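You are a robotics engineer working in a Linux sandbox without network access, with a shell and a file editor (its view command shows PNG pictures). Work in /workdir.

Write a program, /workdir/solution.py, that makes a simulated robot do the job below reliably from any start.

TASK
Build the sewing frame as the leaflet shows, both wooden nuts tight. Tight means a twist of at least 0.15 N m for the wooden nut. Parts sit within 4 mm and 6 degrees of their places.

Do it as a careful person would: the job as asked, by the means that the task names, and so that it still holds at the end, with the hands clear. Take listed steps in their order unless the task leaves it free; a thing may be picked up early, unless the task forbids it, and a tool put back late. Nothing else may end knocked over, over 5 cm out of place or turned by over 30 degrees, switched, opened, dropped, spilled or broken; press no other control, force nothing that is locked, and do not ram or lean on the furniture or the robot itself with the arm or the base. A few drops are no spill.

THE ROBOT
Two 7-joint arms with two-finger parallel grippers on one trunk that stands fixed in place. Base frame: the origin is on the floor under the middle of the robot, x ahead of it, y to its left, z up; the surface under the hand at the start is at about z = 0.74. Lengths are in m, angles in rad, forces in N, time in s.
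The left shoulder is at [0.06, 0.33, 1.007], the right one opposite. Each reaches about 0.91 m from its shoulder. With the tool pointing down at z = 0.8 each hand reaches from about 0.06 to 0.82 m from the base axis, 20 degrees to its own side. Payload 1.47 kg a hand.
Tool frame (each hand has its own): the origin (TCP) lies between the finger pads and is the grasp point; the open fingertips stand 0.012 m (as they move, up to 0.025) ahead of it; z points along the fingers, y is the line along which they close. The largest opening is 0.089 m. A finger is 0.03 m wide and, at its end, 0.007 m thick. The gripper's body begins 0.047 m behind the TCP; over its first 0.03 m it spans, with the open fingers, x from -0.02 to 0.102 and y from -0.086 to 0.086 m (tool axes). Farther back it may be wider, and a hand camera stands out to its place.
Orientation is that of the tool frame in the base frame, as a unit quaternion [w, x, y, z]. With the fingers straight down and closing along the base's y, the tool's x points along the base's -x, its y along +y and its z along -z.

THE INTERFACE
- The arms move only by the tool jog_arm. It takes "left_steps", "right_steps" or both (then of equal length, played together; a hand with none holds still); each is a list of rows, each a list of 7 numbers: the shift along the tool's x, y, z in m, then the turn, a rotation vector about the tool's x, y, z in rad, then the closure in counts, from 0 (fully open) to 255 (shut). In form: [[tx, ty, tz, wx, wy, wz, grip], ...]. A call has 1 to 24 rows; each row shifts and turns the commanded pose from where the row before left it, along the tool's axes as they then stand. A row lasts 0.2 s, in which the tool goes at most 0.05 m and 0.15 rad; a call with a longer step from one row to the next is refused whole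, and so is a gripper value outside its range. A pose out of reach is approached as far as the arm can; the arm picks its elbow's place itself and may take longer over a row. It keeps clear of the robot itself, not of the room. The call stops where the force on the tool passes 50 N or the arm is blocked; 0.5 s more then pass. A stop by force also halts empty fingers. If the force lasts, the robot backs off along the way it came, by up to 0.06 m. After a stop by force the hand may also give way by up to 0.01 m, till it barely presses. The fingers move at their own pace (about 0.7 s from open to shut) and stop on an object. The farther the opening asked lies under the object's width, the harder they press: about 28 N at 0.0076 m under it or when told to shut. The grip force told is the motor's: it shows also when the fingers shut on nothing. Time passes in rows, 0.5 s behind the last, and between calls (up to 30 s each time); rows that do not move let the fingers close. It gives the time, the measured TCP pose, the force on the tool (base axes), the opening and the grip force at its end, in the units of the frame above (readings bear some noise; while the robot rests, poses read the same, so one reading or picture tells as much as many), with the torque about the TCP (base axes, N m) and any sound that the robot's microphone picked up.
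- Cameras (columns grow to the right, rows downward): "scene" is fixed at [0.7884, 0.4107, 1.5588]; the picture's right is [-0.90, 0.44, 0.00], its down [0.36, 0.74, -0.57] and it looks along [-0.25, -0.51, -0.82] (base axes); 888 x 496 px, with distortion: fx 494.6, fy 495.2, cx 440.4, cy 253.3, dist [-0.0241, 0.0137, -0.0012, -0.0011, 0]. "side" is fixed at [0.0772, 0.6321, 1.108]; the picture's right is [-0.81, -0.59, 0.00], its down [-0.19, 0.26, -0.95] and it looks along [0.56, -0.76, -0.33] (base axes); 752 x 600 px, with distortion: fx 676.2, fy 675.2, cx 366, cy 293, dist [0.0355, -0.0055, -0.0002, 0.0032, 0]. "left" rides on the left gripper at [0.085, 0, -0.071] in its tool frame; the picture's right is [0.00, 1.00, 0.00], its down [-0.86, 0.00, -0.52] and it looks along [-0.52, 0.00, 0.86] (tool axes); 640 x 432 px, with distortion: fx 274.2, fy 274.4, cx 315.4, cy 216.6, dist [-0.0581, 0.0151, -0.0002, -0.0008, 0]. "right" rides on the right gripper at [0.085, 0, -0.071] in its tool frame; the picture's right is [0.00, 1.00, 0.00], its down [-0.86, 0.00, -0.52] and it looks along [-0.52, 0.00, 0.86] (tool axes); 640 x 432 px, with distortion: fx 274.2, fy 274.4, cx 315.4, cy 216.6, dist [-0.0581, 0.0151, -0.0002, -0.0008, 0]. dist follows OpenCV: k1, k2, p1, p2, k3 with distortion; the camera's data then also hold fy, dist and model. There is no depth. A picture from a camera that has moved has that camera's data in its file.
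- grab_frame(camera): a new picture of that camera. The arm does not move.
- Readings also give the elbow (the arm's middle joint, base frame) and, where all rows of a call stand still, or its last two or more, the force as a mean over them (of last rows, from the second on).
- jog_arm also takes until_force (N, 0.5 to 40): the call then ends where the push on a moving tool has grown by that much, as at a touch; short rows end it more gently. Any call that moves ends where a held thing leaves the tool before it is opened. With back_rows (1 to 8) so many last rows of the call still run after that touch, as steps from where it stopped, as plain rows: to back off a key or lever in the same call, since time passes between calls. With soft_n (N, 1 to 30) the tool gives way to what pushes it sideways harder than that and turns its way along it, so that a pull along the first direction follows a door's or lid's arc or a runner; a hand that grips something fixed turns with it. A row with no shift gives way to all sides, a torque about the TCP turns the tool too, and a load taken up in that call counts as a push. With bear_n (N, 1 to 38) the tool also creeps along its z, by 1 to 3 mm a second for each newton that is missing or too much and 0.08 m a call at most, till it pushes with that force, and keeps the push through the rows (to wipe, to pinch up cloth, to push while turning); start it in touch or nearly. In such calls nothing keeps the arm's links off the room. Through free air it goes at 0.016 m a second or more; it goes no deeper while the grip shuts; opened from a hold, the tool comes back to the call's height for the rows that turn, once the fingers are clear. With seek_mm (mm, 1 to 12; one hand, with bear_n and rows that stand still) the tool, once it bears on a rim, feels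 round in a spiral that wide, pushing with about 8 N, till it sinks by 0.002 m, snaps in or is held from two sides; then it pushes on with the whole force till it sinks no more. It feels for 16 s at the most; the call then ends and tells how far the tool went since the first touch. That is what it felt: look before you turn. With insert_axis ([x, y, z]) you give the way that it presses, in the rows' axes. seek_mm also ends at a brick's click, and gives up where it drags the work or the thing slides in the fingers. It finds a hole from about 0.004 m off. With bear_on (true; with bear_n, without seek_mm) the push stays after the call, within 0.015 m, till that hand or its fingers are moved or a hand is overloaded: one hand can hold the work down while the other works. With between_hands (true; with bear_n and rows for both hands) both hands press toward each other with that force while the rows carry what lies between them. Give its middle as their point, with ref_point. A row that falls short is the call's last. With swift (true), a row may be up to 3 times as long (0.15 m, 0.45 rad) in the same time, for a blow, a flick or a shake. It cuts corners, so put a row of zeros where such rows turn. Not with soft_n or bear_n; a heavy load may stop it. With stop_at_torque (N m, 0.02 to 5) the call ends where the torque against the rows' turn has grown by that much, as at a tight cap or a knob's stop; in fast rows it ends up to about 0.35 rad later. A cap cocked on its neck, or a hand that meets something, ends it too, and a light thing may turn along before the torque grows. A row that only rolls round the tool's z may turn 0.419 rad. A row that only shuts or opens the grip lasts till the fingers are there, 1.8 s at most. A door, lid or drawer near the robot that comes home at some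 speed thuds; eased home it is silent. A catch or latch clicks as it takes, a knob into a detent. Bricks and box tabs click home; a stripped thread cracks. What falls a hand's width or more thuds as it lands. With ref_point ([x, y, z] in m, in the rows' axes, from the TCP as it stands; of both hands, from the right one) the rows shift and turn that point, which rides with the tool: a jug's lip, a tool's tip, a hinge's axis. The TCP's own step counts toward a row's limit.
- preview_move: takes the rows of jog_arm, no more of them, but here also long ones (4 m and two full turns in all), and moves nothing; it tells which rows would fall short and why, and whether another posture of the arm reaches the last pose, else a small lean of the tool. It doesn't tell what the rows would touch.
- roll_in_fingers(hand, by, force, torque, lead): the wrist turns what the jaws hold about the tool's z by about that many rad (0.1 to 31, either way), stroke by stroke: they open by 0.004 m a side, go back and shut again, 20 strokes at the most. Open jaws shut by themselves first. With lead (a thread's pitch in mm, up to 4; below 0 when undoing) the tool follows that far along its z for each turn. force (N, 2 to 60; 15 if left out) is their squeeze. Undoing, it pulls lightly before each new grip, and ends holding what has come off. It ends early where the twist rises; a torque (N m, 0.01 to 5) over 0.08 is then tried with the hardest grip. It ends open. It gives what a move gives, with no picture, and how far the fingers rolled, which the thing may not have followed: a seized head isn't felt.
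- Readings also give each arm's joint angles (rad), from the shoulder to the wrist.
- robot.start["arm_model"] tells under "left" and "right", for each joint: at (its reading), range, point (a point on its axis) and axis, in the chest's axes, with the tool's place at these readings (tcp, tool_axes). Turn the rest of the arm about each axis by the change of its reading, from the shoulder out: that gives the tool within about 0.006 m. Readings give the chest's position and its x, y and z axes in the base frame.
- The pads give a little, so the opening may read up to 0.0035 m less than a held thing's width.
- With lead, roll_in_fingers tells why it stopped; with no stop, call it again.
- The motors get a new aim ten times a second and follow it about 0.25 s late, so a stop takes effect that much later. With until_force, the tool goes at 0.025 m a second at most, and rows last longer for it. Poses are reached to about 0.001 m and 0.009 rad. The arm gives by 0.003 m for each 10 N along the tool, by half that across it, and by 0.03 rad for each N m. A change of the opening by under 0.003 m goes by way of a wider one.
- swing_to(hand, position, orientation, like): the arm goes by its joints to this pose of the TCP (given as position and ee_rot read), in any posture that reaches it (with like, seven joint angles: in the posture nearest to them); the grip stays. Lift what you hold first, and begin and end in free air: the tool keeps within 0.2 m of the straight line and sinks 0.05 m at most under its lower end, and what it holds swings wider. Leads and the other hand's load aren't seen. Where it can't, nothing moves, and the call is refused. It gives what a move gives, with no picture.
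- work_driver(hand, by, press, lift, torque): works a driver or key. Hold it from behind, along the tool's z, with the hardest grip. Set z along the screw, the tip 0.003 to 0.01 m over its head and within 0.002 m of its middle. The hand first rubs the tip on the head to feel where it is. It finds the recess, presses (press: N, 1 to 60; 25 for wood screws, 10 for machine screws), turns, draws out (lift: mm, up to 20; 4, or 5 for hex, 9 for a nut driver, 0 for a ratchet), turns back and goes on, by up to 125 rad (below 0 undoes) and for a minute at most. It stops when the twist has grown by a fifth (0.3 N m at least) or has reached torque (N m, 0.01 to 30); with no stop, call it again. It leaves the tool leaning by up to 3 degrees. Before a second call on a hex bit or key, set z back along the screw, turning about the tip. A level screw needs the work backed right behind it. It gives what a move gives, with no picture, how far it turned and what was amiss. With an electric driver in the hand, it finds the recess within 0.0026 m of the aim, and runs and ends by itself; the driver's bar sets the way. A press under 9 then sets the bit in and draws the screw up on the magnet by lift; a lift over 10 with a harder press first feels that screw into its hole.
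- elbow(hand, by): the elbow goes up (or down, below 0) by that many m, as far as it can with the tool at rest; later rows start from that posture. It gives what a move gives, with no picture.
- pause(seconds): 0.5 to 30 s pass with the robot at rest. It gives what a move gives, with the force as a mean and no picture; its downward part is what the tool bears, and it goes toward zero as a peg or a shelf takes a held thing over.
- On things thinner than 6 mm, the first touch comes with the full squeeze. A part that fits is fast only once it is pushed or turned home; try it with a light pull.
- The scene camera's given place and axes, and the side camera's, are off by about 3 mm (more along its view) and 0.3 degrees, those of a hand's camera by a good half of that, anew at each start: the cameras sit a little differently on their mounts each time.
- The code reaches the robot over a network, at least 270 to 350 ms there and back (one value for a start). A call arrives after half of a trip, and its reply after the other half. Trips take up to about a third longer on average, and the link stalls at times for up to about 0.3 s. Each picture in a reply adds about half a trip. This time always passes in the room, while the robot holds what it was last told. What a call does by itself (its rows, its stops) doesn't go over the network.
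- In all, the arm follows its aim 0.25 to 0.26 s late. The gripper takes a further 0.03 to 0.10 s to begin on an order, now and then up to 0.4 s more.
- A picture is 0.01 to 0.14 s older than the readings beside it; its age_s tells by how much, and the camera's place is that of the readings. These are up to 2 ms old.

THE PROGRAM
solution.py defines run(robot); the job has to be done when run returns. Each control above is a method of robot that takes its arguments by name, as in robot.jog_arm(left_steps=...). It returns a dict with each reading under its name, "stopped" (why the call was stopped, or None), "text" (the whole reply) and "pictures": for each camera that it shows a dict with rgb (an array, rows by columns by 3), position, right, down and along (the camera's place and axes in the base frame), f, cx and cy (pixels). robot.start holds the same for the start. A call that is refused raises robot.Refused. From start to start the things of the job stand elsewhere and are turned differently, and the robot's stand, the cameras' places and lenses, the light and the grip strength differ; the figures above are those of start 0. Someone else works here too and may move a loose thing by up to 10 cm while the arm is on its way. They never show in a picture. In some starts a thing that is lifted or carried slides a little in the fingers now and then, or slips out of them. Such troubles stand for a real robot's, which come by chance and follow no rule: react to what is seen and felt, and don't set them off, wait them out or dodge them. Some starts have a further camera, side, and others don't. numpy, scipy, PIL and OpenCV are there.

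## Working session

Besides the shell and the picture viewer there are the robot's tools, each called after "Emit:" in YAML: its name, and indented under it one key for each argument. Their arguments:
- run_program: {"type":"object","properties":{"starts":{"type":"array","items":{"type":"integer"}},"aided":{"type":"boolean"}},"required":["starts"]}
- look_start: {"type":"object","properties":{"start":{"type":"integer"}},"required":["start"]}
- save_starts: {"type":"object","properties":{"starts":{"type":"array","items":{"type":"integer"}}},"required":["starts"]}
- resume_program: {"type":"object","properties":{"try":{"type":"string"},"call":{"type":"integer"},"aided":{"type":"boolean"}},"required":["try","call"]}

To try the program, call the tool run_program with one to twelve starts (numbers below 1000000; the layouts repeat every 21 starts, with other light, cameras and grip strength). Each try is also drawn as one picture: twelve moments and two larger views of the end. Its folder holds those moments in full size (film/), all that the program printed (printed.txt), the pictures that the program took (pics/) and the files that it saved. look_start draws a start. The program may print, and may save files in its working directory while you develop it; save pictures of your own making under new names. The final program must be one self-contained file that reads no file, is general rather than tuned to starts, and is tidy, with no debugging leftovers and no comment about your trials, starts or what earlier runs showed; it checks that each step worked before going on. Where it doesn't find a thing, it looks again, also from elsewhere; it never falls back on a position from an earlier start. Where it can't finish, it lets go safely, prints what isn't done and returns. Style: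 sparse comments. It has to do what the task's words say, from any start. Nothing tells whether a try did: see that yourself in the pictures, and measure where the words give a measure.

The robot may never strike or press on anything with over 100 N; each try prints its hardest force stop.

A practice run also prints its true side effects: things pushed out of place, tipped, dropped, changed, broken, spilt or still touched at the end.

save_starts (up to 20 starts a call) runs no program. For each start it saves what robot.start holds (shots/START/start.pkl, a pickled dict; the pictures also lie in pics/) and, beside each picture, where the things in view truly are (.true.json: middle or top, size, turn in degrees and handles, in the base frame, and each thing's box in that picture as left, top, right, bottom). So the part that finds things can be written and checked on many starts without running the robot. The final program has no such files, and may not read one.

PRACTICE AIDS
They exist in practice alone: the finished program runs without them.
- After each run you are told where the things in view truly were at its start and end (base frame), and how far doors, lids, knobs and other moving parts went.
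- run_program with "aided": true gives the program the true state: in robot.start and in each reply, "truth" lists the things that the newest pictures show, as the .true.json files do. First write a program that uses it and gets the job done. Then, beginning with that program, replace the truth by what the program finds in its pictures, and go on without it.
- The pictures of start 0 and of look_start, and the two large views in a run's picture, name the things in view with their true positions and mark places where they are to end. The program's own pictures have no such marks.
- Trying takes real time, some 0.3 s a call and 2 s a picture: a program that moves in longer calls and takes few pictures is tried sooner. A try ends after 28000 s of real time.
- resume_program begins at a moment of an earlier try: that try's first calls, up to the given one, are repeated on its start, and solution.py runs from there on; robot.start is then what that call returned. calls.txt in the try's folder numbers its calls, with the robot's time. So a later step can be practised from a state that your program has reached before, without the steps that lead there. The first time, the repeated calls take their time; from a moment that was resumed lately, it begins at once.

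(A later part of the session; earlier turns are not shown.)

View /workdir/v/a.png

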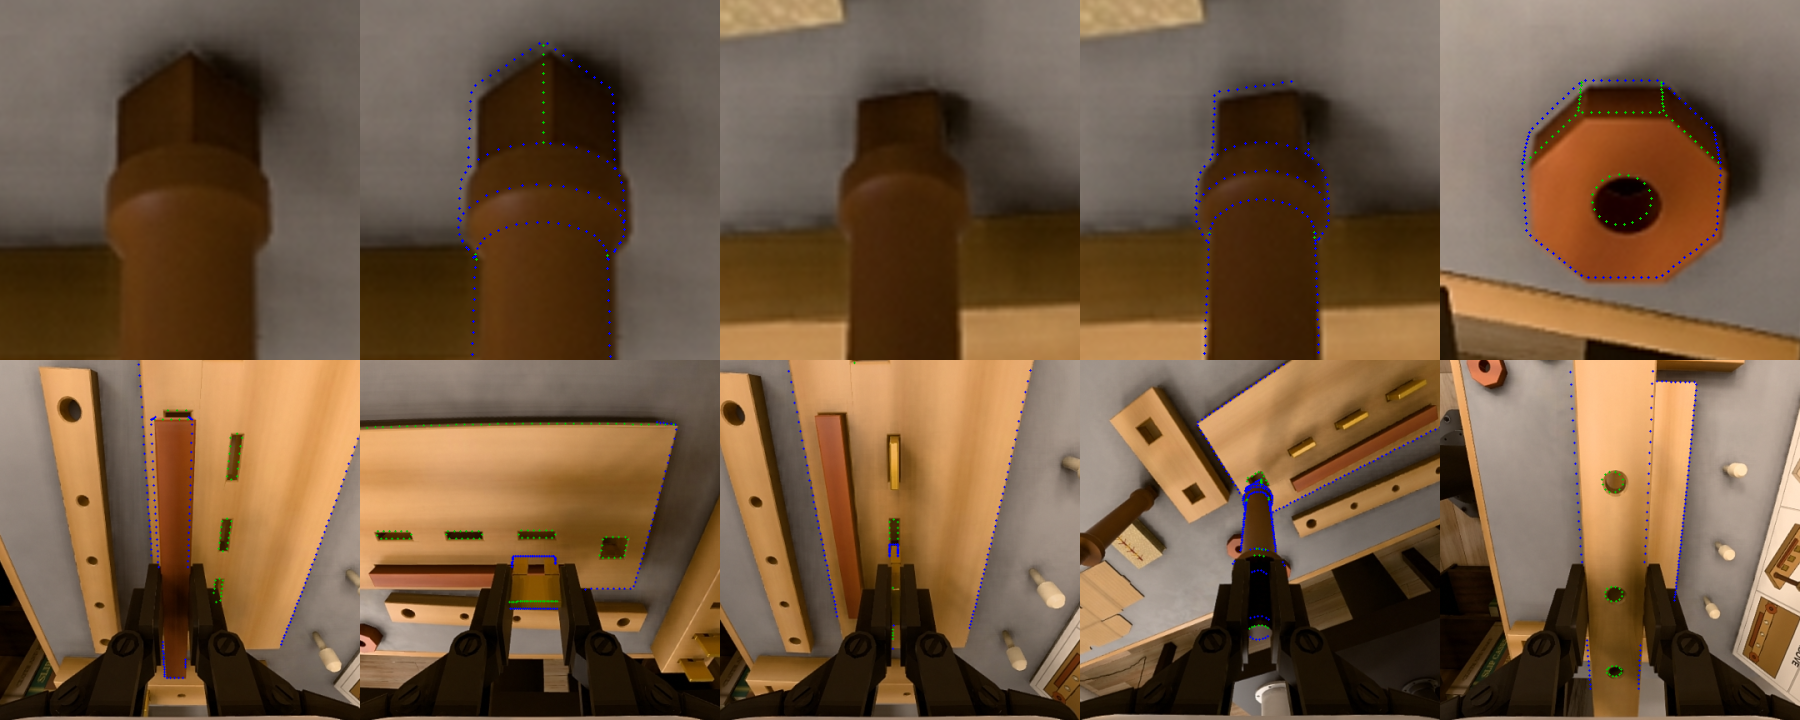

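```bash
cd /workdir && wc -l src/*.py && cat mk.sh && cat src/a_geom.py
```

```text
  202 src/a_geom.py
  228 src/b_fit.py
  128 src/c_find.py
  177 src/d_arm.py
   91 src/e_grip.py
   97 src/f_hand.py
  208 src/g_job.py
   74 src/z_dev.py
 1205 total
#!/bin/bash
# mk.sh: development build; mk.sh final: the clean file
cd /workdir
if [ "$1" = final ]; then cat src/[a-y]_*.py > solution.py; else cat src/[a-z]_*.py > solution.py; fi
python -c "import ast;ast.parse(open('solution.py').read())"
"""Builds the sewing frame: gate strip, keys, uprights, crossbar, nuts, cord pegs.

The parts are found with the hand cameras by fitting their models to picture edges.
Grips and paths are searched in a collision model of the arms and the table.
"""
import itertools
from collections import namedtuple

import cv2
import numpy as np
from scipy import ndimage, optimize
from scipy.spatial.transform import Rotation

MM = 0.001
TABLE = 0.74
HANDS = ("left", "right")
X, Y, Z = np.eye(3)


# ---------------------------------------------------------------- poses

def unit(v):
    return v / (np.linalg.norm(v, axis=-1, keepdims=True) + 1e-12)


def rotation(vector):
    return Rotation.from_rotvec(vector).as_matrix()


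def rotvec(matrix):
    return Rotation.from_matrix(matrix).as_rotvec()


def pose(position=(0, 0, 0), axes=None):
    T = np.eye(4)
    T[:3, 3] = position
    if axes is not None:
        T[:3, :3] = axes
    return T


def level(x, y, z, yaw=0.0):
    return pose((x, y, z), rotation(Z * yaw))


def inverse(T):
    return pose(-T[:3, :3].T @ T[:3, 3], T[:3, :3].T)


def carry(T, points):
    return points @ T[:3, :3].T + T[:3, 3]


def shifted(T, shift):
    return pose(T[:3, 3] + shift, T[:3, :3])


def twisted(T, twist, pivot):
    turn = rotation(twist[3:])
    return pose(pivot + turn @ (T[:3, 3] - pivot) + twist[:3], turn @ T[:3, :3])


def yaw_of(T):
    return np.arctan2(T[1, 0], T[0, 0])


def lean_of(T):
    return np.arccos(np.clip(T[2, 2], -1, 1))


def wrap(angle, period=2 * np.pi):
    return (angle + period / 2) % period - period / 2


def tool_axes(yaw, lean=0.0, roll=0.0):
    """Fingers down, the camera toward yaw; lean swings the fingertips that way."""
    return rotation(Z * yaw) @ rotation(-Y * lean) @ rotation(X * roll) @ np.diag([1.0, -1, -1])


# ---------------------------------------------------------------- part models (mm)

FACETS = 20


def ring(radius, z, x=0.0, y=0.0, sides=FACETS):
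    a = 2 * np.pi * np.arange(sides) / sides
    return np.c_[x + radius * np.cos(a), y + radius * np.sin(a), np.full(sides, z)] * MM


def oblong(length, width, z, x=0.0, y=0.0):
    signs = np.array([[1, 1], [-1, 1], [-1, -1], [1, -1]]) / 2
    return np.c_[signs * [length, width] + [x, y], np.full(4, z)] * MM


def box(length, width, low, high, x=0.0, y=0.0):
    return oblong(length, width, low, x, y), oblong(length, width, high, x, y)


def lathe(*profile):
    return [(ring(*a), ring(*b)) for a, b in zip(profile, profile[1:]) if a[1] != b[1]]


class Shape:
    """Convex solids, each between two rings of corners, and the rims of holes in the top."""

    def __init__(self, solids, holes=(), spacing=2.0):
        self.solids = solids
        self.holes = holes
        self.corners = np.vstack([np.vstack(s) for s in solids])
        self.middle = (self.corners.min(0) + self.corners.max(0)) / 2
        self.size = np.ptp(self.corners, axis=0)
        self.planes = np.zeros((len(solids), FACETS + 2, 4))
        edges = []
        for k, (low, high) in enumerate(solids):
            sides = unit(np.cross(np.roll(low, -1, 0) - low, high - low))
            normals = np.vstack([sides, -Z, Z])
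            offsets = np.einsum("ij,ij->i", normals, np.vstack([low, low[0], high[0]]))
            self.planes[k] = np.resize(np.c_[normals, offsets], (FACETS + 2, 4))
            for i, side in enumerate(sides):
                edges += [(low[i - 1], low[i], sides[i - 1], -Z, 0), (high[i - 1], high[i], sides[i - 1], Z, 1),
                          (low[i], high[i], sides[i - 1], side, int(len(low) < FACETS))]
        edges += [(rim[i - 1], rim[i], Z, Z, 2) for rim in holes for i in range(len(rim))]
        rows = []
        for a, b, one, other, crease in edges:
            n = max(1, round(np.linalg.norm(b - a) / (spacing * MM)))
            rows += [np.r_[a + (b - a) * (i + 0.5) / n, unit(b - a), one, other, crease] for i in range(n)]
        self.edges = np.array(rows)


SOCKETS = [(-115, -22), (115, -22)]
KEY_SLOTS = [(-55, -10), (0, -10), (55, -10)]
GATE_SLOT = (0, -45)
PEG_HOLES = [(-55, 0), (0, 0), (55, 0)]
STUD_HOLES = [(-115, 0), (115, 0)]
KEY_STORE = [(0, -110), (0, -66), (0, -22)]

SHAPES = {
    "bed": Shape([box(280, 130, 0, 30)],
                 [oblong(161.5, 15.5, 30, *GATE_SLOT)] + [oblong(19.5, 19.5, 30, *p) for p in SOCKETS]
                 + [oblong(27.5, 6.5, 30, *p) for p in KEY_SLOTS], 5),
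    "crossbar": Shape([box(274, 30, 0, 16)],
                      [ring(6.7, 16, *p, 12) for p in STUD_HOLES] + [ring(4.5, 16, *p, 12) for p in PEG_HOLES], 4),
    "peg block": Shape([box(52, 270, 0, 34)], [ring(5.2, 34, 0, y, 10) for y in (22, 66, 110)], 5),
    "upright block": Shape([box(60, 140, 0, 30)], [oblong(20, 20, 30, 0, y) for y in (-40, 40)], 5),
    "book": Shape([box(52, 74, 0, 18)], spacing=4),
    "leaflet": Shape([(oblong(420, 2, 0, 0, -95), oblong(420, 2, 265, 0, 95))], spacing=8),
    "strip": Shape([box(160, 14, 0, 22)], spacing=3),
    "key": Shape([box(26, 5, 0, 38)], spacing=1),
    "nut": Shape([(ring(20, 0, sides=8), ring(20, 14, sides=8))], [ring(5.7, 14)], 1.5),
    "peg": Shape(lathe((2.6, 0), (4, 3), (4, 26), (8, 26), (8, 42), (5, 46)), spacing=1.5),
    "tenon": Shape([box(18, 18, 0, 22)] + lathe((14, 22), (14, 30), (11, 35), (11, 60)), spacing=1),
    "upright": Shape([box(18, 18, 0, 22)] + lathe((14, 22), (14, 30), (11, 35), (11, 130), (15, 136), (15, 142),
                                                  (5.4, 142), (5.4, 172), (4.6, 176))),
}


class Part:
    def __init__(self, kind, T, shape=None):
        self.kind = kind
        self.T = T
        self.shape = shape or SHAPES[kind]
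        self.done = False
        self.merit = 0.0

    @property
    def middle(self):
        return carry(self.T, self.shape.middle)

    def planes(self):
        normals = self.shape.planes[..., :3] @ self.T[:3, :3].T
        return normals, self.shape.planes[..., 3] + normals @ self.T[:3, 3]

    def distance(self, points):
        """Distance of points from the surface (a lower bound near corners), below 0 inside."""
        normals, offsets = self.planes()
        return (points @ normals.reshape(-1, 3).T - offsets.ravel()).reshape(
            *points.shape[:-1], *offsets.shape).max(-1).min(-1)

    def hides(self, eye, points, grow):
        normals, offsets = self.planes()
        room = offsets + grow - normals @ eye
        pace = ((points - eye) @ normals.reshape(-1, 3).T).reshape(-1, *offsets.shape)
        t = room / np.where(np.abs(pace) < 1e-12, 1e-12, pace)
        enter = np.where(pace < 0, t, 0).max(-1)
        leave = np.where(pace >= 0, t, 1).min(-1)
        return (enter < np.minimum(leave, 1)).any(-1)


def fingertip(gap):
    """How far the fingertips stand ahead of the TCP."""
    return np.sqrt(0.055 ** 2 - (gap / 2 - 0.009) ** 2) - 0.030


def finger_shape(gap):
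    tip, half = fingertip(gap) / MM, gap / 2 / MM
    solids = [box(50, 110, -100, -44)]
    for s in (-1, 1):
        solids += [box(31, 4, tip - 38, tip, 0, s * (half + 2)),
                   (oblong(20, 12, tip - 38, 0, s * (half + 6)), oblong(18, 7, tip - 4, 0, s * (half + 3.5))),
                   (oblong(30, 40 + half / 2, tip - 72, 0, s * (20 + half * 0.75)),
                    oblong(30, 20, tip - 38, 0, s * (half + 11)))]
    return Shape(solids, spacing=100)
```

```bash
cd /workdir && cat src/b_fit.py src/c_find.py
```

```text
# ---------------------------------------------------------------- pictures and edge fitting

# Against the table's grey: ranges of log(R/G), log(G/B), redness beyond yellowness, and log brightness.
BEECH = (0.09, 0.32), (0.2, 0.9), (-0.05, 0.14), (-0.6, 9)
RED = (0.28, 9), (0.1, 9), (0.22, 9), (-1.4, 9)
IVORY = (0.0, 0.13), (0.11, 0.32), (-0.06, 0.04), (-0.2, 9)
COLOURS = {"bed": BEECH, "crossbar": BEECH, "peg block": BEECH, "upright block": BEECH, "strip": RED, "nut": RED,
           "peg": IVORY, "book": IVORY,
           "upright": ((0.28, 0.65), (0.35, 1.6), (-0.1, 0.24), (-1.8, -0.25)),
           "key": ((0.08, 0.5), (0.4, 9), (-9, -0.06), (-1.5, 9))}


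class View:
    """A picture with its camera. Hand cameras share a mount correction that calibrate() learns."""

    def __init__(self, picture, mount, fingers=None):
        self.rgb = picture["rgb"].astype(np.float32)
        axes = Rotation.from_matrix(np.c_[picture["right"], picture["down"], picture["along"]]).as_matrix()
        self.given = pose(picture["position"], axes)
        self.focal = np.array([picture["f"], picture.get("fy", picture["f"])])
        self.centre = np.array([picture["cx"], picture["cy"]])
        self.lens = np.asarray(picture.get("dist", np.zeros(5)), float)
        self.mount = mount
        self.fingers = fingers
        r, g, b = cv2.split(cv2.GaussianBlur(self.rgb, (0, 0), 0.7))
        self.features = cv2.merge([0.3 * r + 0.5 * g + 0.2 * b, 1.3 * (r - b), 1.3 * (r - 2 * g + b)])
        self.tones = np.log(cv2.merge([(r + 8) / (g + 8), (g + 8) / (b + 8), g + 8]))
        self.tones -= self.table_tone().astype(np.float32)

    def table_tone(self):
        x, y = np.mgrid[0.2:0.9:0.005, -0.4:0.4:0.005]
        pixels = self.project(np.stack([x, y, np.full_like(x, TABLE)], -1))
        tones = self.sample(self.tones, pixels)[self.inside(pixels)]
        tones = tones[(tones[:, 0] < 0.23) & (tones[:, 1] < 0.22) & (tones[:, 2] > 4.1)]
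        if len(tones) < 40:
            return np.array([0.08, 0.07, 4.9])
        grey = np.percentile(tones, 40, axis=0)
        for width in (0.06, 0.04):
            away = np.linalg.norm(tones[:, :2] - grey[:2], axis=1)
            grey = np.median(tones[away <= max(width, away.min())], axis=0)
        return grey

    def match(self, kind, points):
        """How well the picture's colour at the points fits a kind of part, from 0 to 1."""
        red, yellow, light = np.moveaxis(self.sample(self.tones, self.project(points)), -1, 0)
        fits = 1.0
        for value, soft, (low, high) in zip((red, yellow, red - 0.35 * yellow, light), (0.05, 0.06, 0.06, 0.3),
                                            COLOURS[kind]):
            fits = fits * np.clip(1 + np.minimum(value - low, high - value) / soft, 0, 1)
        return fits

    @property
    def T(self):
        return self.given @ self.mount

    @property
    def eye(self):
        return self.T[:3, 3]

    def project(self, points):
        T = self.T
        local = (points - T[:3, 3]) @ T[:3, :3]
        flat = np.clip(local[..., :2] / np.maximum(local[..., 2:], 1e-3), -2.5, 2.5)
        x, y = flat[..., 0], flat[..., 1]
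        k1, k2, p1, p2, k3 = self.lens
        rr = x * x + y * y
        gain = 1 + rr * (k1 + rr * (k2 + rr * k3))
        bent = np.stack([x * gain + 2 * p1 * x * y + p2 * (rr + 2 * x * x),
                         y * gain + p1 * (rr + 2 * y * y) + 2 * p2 * x * y], -1)
        return np.where(local[..., 2:] > 0.01, bent * self.focal + self.centre, -1e3)

    def inside(self, pixels, border=3):
        size = np.array(self.rgb.shape[1::-1])
        return ((pixels > border) & (pixels < size - 1 - border)).all(-1)

    def sample(self, image, pixels):
        flat = pixels.reshape(-1, pixels.shape[-2], 2).astype(np.float32)
        values = cv2.remap(image, flat, None, cv2.INTER_LINEAR, borderMode=cv2.BORDER_REPLICATE)
        return values.reshape(pixels.shape[:-1] + image.shape[2:])

    def sees(self, points, covers, grow=1.5 * MM):
        seen = self.inside(self.project(points))
        for cover in [*covers, *([self.fingers] if self.fingers else [])]:
            if seen.any() and self.near_rays(cover, points[seen]):
                seen[seen] = ~cover.hides(self.eye, points[seen], grow)
        return seen

    def near_rays(self, part, points):
        rays, to = points - self.eye, part.middle - self.eye
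        t = np.clip(rays @ to / (rays * rays).sum(1), 0, 1)
        return np.linalg.norm(rays * t[:, None] - to, axis=1).min() < np.linalg.norm(part.shape.size) / 2 + 3 * MM


class Edges:
    """The edges of a part that a view should show, and the picture's contrast across them."""
    STEP = 0.5

    def __init__(self, view, part, covers, reach):
        self.view, self.part = view, part
        table, R = part.shape.edges, part.T[:3, :3]
        points = carry(part.T, table[:, :3])
        sight = unit(view.eye - points)
        one, other = (((table[:, k:k + 3] @ R.T) * sight).sum(1) for k in (6, 9))
        outline = (one > 0) != (other > 0)
        sliver = (table[:, 11] < -0.9) & (one < 0.15) & (other < 0)
        keep = (outline & ~sliver) | ((table[:, 12] > 0) & (other > 0.1) & (one > np.where(table[:, 11] > 0.9, 0, 0.1)))
        keep[keep] = ~part.hides(view.eye, points[keep], -0.15 * MM)
        keep[keep] = view.sees(points[keep], [c for c in covers if c is not part])
        self.outline, self.rim = outline[keep], table[keep, 12] == 2
        points, along = points[keep], table[keep, 3:6] @ R.T
        self.pixels = view.project(points)
        tangent = view.project(points + along * MM) - self.pixels
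        spacing = np.linalg.norm(tangent, axis=1)
        tangent = unit(tangent)
        self.normal = tangent[:, ::-1] * [1, -1]
        self.weight = np.where(self.outline, 1.0, np.where(self.rim, 0.7, 0.4)) * np.minimum(spacing, 1)
        self.offsets = np.arange(-reach, reach + 0.1, self.STEP)
        self.points = points
        if not len(points):
            self.contrast = np.zeros((0, len(self.offsets)))
            return
        line = np.arange(-reach - 1, reach + 1.1, self.STEP)
        grid = self.pixels[:, None] + line[:, None] * self.normal[:, None]
        left, centre, right = (view.sample(view.features, grid + k * tangent[:, None]) for k in (-1.2, 0, 1.2))
        profile = (left + centre + right) / 3
        across = np.linalg.norm(profile[:, 4:] - profile[:, :-4], axis=-1)
        astray = np.linalg.norm(left - right, axis=-1)[:, 2:-2] / 1.2
        scale = np.maximum(profile[..., 0].max(1, keepdims=True), 60)
        self.contrast = np.maximum(across - 0.5 * astray, 0) / scale

    def slopes(self, moves, pivot):
        """Pixels across each edge for a unit of each twist."""
        flows = moves[:, None, :3] + np.cross(moves[:, None, 3:], self.points - pivot)
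        return (((self.view.project(self.points + 1e-4 * flows) - self.pixels) * self.normal).sum(-1) / 1e-4).T

    def nearest(self, sigma):
        """Offset to the likeliest picture edge, and how much it is worth."""
        c = self.contrast
        peak = np.zeros_like(c, bool)
        peak[:, 1:-1] = (c[:, 1:-1] >= c[:, :-2]) & (c[:, 1:-1] > c[:, 2:])
        merit = peak * c * np.exp(-0.5 * (self.offsets / sigma) ** 2)
        rows, best = np.arange(len(c)), np.clip(merit.argmax(1), 1, len(self.offsets) - 2)
        a, b, d = (c[rows, best + k] for k in (-1, 0, 1))
        offset = self.offsets[best] + self.STEP * np.clip(0.5 * (a - d) / (a - 2 * b + d - 1e-9), -1, 1)
        return offset, peak[rows, best] * b * b / (b * b + 0.04 ** 2)


def moves(shifts=(), turns=()):
    """Twists that a fit may use: (direction, likely error) pairs of shifts and of turns."""
    return np.array([np.r_[d * s, 0, 0, 0] for d, s in shifts] + [np.r_[0, 0, 0, d * s] for d, s in turns])


def on_table(shift, turn=0.0):
    return moves([(X, shift), (Y, shift)], [(Z, turn)] if turn else [])


def snap(part, views, covers, freedom, pivot):
    """Tries all poses within the first three twists and takes the one with most edge contrast."""
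    freedom = freedom[:3]
    probes = [Edges(v, part, covers, 1) for v in views]
    reaches = [np.abs(e.slopes(freedom, pivot)).max(0, initial=0) for e in probes]
    steps = np.clip(np.ceil(np.max(reaches, 0) / 1.2), 1, 14 if len(freedom) > 2 else 40).astype(int)
    grid = np.array(list(itertools.product(*[np.linspace(-1, 1, 2 * n + 1) for n in steps])), np.float32)
    score = np.zeros(len(grid))
    for view, reach in zip(views, reaches):
        e = Edges(view, part, covers, int(min(reach.sum() + 2, 70)))
        pick = slice(None, None, 1 + len(e.points) // 250)
        if len(e.points):
            merit = ndimage.maximum_filter1d(e.contrast[pick] / (e.contrast[pick] + 0.1), 3)
            merit = (merit - merit.mean(1, keepdims=True)) * e.weight[pick, None] * pick.step
            at = (e.slopes(freedom, pivot)[pick].astype(np.float32) @ grid.T - e.offsets[0]) / e.STEP
            at = np.clip(np.rint(at).astype(np.int32), 0, merit.shape[1] - 1)
            score += np.take_along_axis(merit, at, 1).sum(0)
    score -= 0.04 * score.max() * (grid ** 2).sum(1)
    part.T = twisted(part.T, grid[score.argmax()] @ freedom, pivot)


def fit(part, views, covers, freedom, pivot=None, search=True):
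    """Moves a part onto its picture edges. Returns the share of its outline that was found."""
    pivot = part.middle if pivot is None else pivot
    if search:
        snap(part, views, covers, freedom, pivot)
    total, found = np.zeros(len(freedom)), 0.0
    for sigma in (2.5, 1.8, 1.3, 1.0, 1.0):
        A, b, hits, count = np.eye(len(freedom)) * 4, -4 * total, 0.0, 0.0
        for view in views:
            e = Edges(view, part, covers, 5)
            offset, worth = e.nearest(1.5 * sigma)
            weight = e.weight * worth / (1 + (offset / (0.7 * sigma)) ** 2) ** 2
            J = e.slopes(freedom, pivot)
            A, b = A + J.T @ (J * weight[:, None]), b + J.T @ (weight * offset)
            hits += (e.weight * worth * (np.abs(offset) < 1.3))[e.outline].sum()
            count += e.weight[e.outline].sum()
        step = np.linalg.solve(A, b)
        total += step
        part.T = twisted(part.T, step @ freedom, pivot)
        found = hits / max(count, 15)
    return found


def calibrate(parts, views, covers):
    """Fits level parts and the mounts of the cameras that saw them, all at once."""
    mounts = list({id(v.mount): v.mount for v in views}.values())
    errors = np.array([2 * MM, 2 * MM, 4 * MM] + [0.004] * 3)
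    freedom = on_table(0.02, 0.1)
    size = 6 * len(mounts) + 3 * len(parts)
    for sigma in (3.0, 2.5, 2.0, 1.5, 1.2, 1.0, 1.0):
        A, b = np.eye(size) * 4, np.zeros(size)
        for m, mount in enumerate(mounts):
            b[6 * m:6 * m + 6] = -4 * np.r_[mount[:3, 3], rotvec(mount[:3, :3])] / errors
        for view, (k, part) in itertools.product(views, enumerate(parts)):
            e = Edges(view, part, covers, 7)
            offset, worth = e.nearest(1.5 * sigma)
            weight = e.weight * worth / (1 + (offset / (0.7 * sigma)) ** 2) ** 2
            axes = view.T[:3, :3].T
            m = next(i for i, mount in enumerate(mounts) if mount is view.mount)
            J = np.zeros((len(offset), size))
            J[:, 6 * m:6 * m + 6] = -e.slopes(moves(zip(axes, errors[:3]), zip(axes, errors[3:])), view.eye)
            J[:, 6 * len(mounts) + 3 * k:][:, :3] = e.slopes(freedom, part.middle)
            A, b = A + J.T @ (J * weight[:, None]), b + J.T @ (weight * offset)
        step = np.linalg.solve(A, b)
        for m, mount in enumerate(mounts):
            change = step[6 * m:6 * m + 6] * errors
            mount[:] = mount @ pose(change[:3], rotation(change[3:]))
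        for k, part in enumerate(parts):
            part.T = twisted(part.T, step[6 * len(mounts) + 3 * k:][:3] @ freedom, part.middle)


# ---------------------------------------------------------------- finding parts

LIKELY, SURE = 0.36, 0.55
ROUND = ("nut", "upright", "peg")
LYING = {"peg": Y * 1.45, "upright": Y * np.pi / 2, "key": X * np.pi / 2, "strip": X * np.pi / 2,
         "crossbar": X * np.pi / 2}


def resting(kind, lying, floor):
    """The part's pose on a surface, with its middle over the origin."""
    shape = SHAPES[kind]
    R = rotation(LYING[kind] if lying else np.zeros(3))
    return pose(np.r_[-(R @ shape.middle)[:2], floor - (shape.corners @ R[2]).min()], R)


def colour_spots(kind, rest, views, area, count):
    """Poses over an area where the pictures show the part's colour, with other colours around it."""
    part, pitch = Part(kind, rest), 3 * MM
    x, y = np.mgrid[area[0, 0]:area[1, 0]:pitch, area[0, 1]:area[1, 1]:pitch]
    corners = carry(rest, part.shape.corners)
    heights = corners[:, 2].min() + np.ptp(corners[:, 2]) * np.array([0.35, 0.65, 0.87])
    maps = []
    for z in heights:
        points = np.stack([x, y, np.full_like(x, z)], -1)
        seen = [v.inside(v.project(points)) for v in views]
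        for view, mask in zip(views, seen):
            if view.fingers:
                coarse = view.fingers.hides(view.eye, points[::4, ::4].reshape(-1, 3), 0).reshape(x[::4, ::4].shape)
                mask &= ~np.kron(coarse, np.ones((4, 4), bool))[:len(x), :x.shape[1]]
        maps.append(np.float32(sum(v.match(kind, points) * s for v, s in zip(views, seen)) / (sum(seen) + 0.4)))
    radius = np.linalg.norm(corners[:, :2], axis=1).max()
    period = 2 * np.pi if lean_of(rest) > 1 else np.pi * (kind not in ROUND)
    yaws = np.arange(0, period + 1e-9, min(0.4, 0.008 / radius))
    reach = int(radius / pitch) + 4
    u, v = np.mgrid[-reach:reach + 1, -reach:reach + 1] * pitch
    sections = [np.float32(part.distance(np.stack([u, v, np.full_like(u, z)], -1)) < pitch / 3) for z in heights]
    kernels = []
    for inside in sections:
        around = cv2.dilate(inside, np.ones((7, 7))) - cv2.dilate(inside, np.ones((3, 3)))
        kernels.append((inside / max(inside.sum(), 1) - 0.6 * around / max(around.sum(), 1)) / len(heights))
    best, turn = np.full(x.shape, -1.0), np.zeros(x.shape)
    for yaw in yaws:
        warp = cv2.getRotationMatrix2D((reach, reach), np.degrees(yaw), 1)
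        score = sum(cv2.filter2D(m, -1, cv2.warpAffine(k, warp, k.shape), borderType=cv2.BORDER_CONSTANT)
                    for m, k in zip(maps, kernels))
        best, turn = np.maximum(best, score), np.where(score > best, yaw, turn)
    peaks = np.argwhere((best == ndimage.maximum_filter(best, 7)) & (best > 0.12))
    peaks = sorted(map(tuple, peaks), key=lambda at: -best[at])
    return [level(x[at], y[at], 0, turn[at]) @ rest for at in peaks[:count]]


def core_points(part):
    return carry(part.T, np.vstack([0.7 * (a[::max(1, len(a) // 4)] * (1 - t) + b[::max(1, len(a) // 4)] * t)
                                    + 0.3 * (a.mean(0) * (1 - t) + b.mean(0) * t)
                                    for a, b in part.shape.solids for t in (0.3, 0.6, 0.85)]))


def likeness(part, views, covers):
    """How well the views bear the part out (0 to 1), and in about how many views it shows."""
    tally, shown, points = np.zeros((3, 2)), 0.0, core_points(part)
    for view in views:
        e = Edges(view, part, covers, 3)
        offset, worth = e.nearest(1.5)
        hits = np.c_[e.weight * worth * (np.abs(offset) < 1.3), e.weight]
        tally[:2] += hits[e.outline].sum(0), hits[e.rim].sum(0)
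        seen = view.sees(points, [c for c in covers if c is not part])
        if seen.any() and part.kind in COLOURS:
            tally[2] += view.match(part.kind, points[seen]).sum(), seen.sum()
        shown += seen.mean()
    outline = tally[0, 0] / max(tally[0, 1], 8)
    holes, colour = (tally[1:, 0] + 1e-6) / (tally[1:, 1] + 1e-6)
    return outline * (0.6 + 0.4 * holes) * (0.4 + 0.6 * colour), shown


def settle(part, views, covers, shift):
    """Fits a part that rests on something."""
    turn = min(0.45, 2 * shift / part.shape.size.max() + 0.02)
    standing = lean_of(part.T) < 0.5
    fit(part, views, covers, on_table(shift, 0 if standing and part.kind == "peg" else turn))
    if not standing and len(views) > 1:
        across = unit(np.cross(part.T[:3, part.shape.size.argmax()], Z))
        for _ in range(2):
            fit(part, views, covers, moves([(Z, shift), (across, shift)], [(across, 2 * turn)]))
            fit(part, views, covers, on_table(shift / 2, turn / 2))
    elif part.kind == "peg" and len(views) > 1 and any(c.distance(part.middle) < 0.012 for c in covers if c is not part):
        fit(part, views, covers, moves([(X, 0.005), (Y, 0.005), (Z, 0.01)], [(X, 0.06), (Y, 0.06)]))


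def overlaps(part, others):
    points = core_points(part)
    return any((other.distance(points) < -MM).mean() > 0.6 or other.distance(part.middle) < -2 * MM for other in others)


def find(kind, count, views, known, area, rests):
    """Up to count further parts of a kind, the likeliest first. rests holds (lying, floor) pairs."""
    found = []
    for lying, floor in rests:
        spots = colour_spots(kind, resting(kind, lying, floor), views, area, 25)
        fresh = (T for T in spots if not overlaps(Part(kind, T), known + [p for p in found if p.merit > SURE]))
        for T in itertools.islice(fresh, 3 * count + 3):
            twins = [Part(kind, T)]
            if kind in ("bed", "peg block") or (lying and kind in ("peg", "upright", "key")):
                twins.append(Part(kind, twisted(T, np.r_[0, 0, 0, Z * np.pi], twins[0].middle)))
            for twin in twins:
                settle(twin, views, known, 7 * MM + 0.08 * twin.shape.size[2] * (not lying))
                merit, shown = likeness(twin, views, known)
                twin.merit = merit * min(1, 0.55 + 0.25 * shown)
            ranked, found = sorted(found + twins, key=lambda part: -part.merit), []
            for part in ranked:
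                if part.merit > LIKELY and not overlaps(part, known + found):
                    found.append(part)
            if len(found) >= count and found[count - 1].merit > SURE:
                return found[:count]
    return found[:count]


def find_leaflet(views, known, bed):
    """The leaflet stands behind the work and faces the robot."""
    candidates = []
    for dx, dy in itertools.product((0.21, 0.26, 0.31), (-0.12, -0.06, 0, 0.06, 0.12)):
        part = Part("leaflet", level(bed.middle[0] + dx, bed.middle[1] + dy, TABLE, -np.pi / 2))
        for shift in (0.035, 0.008):
            fit(part, views, known, on_table(shift, 2 * shift))
        part.merit = likeness(part, views, known)[0]
        candidates.append(part)
    return max(candidates, key=lambda part: part.merit)
```

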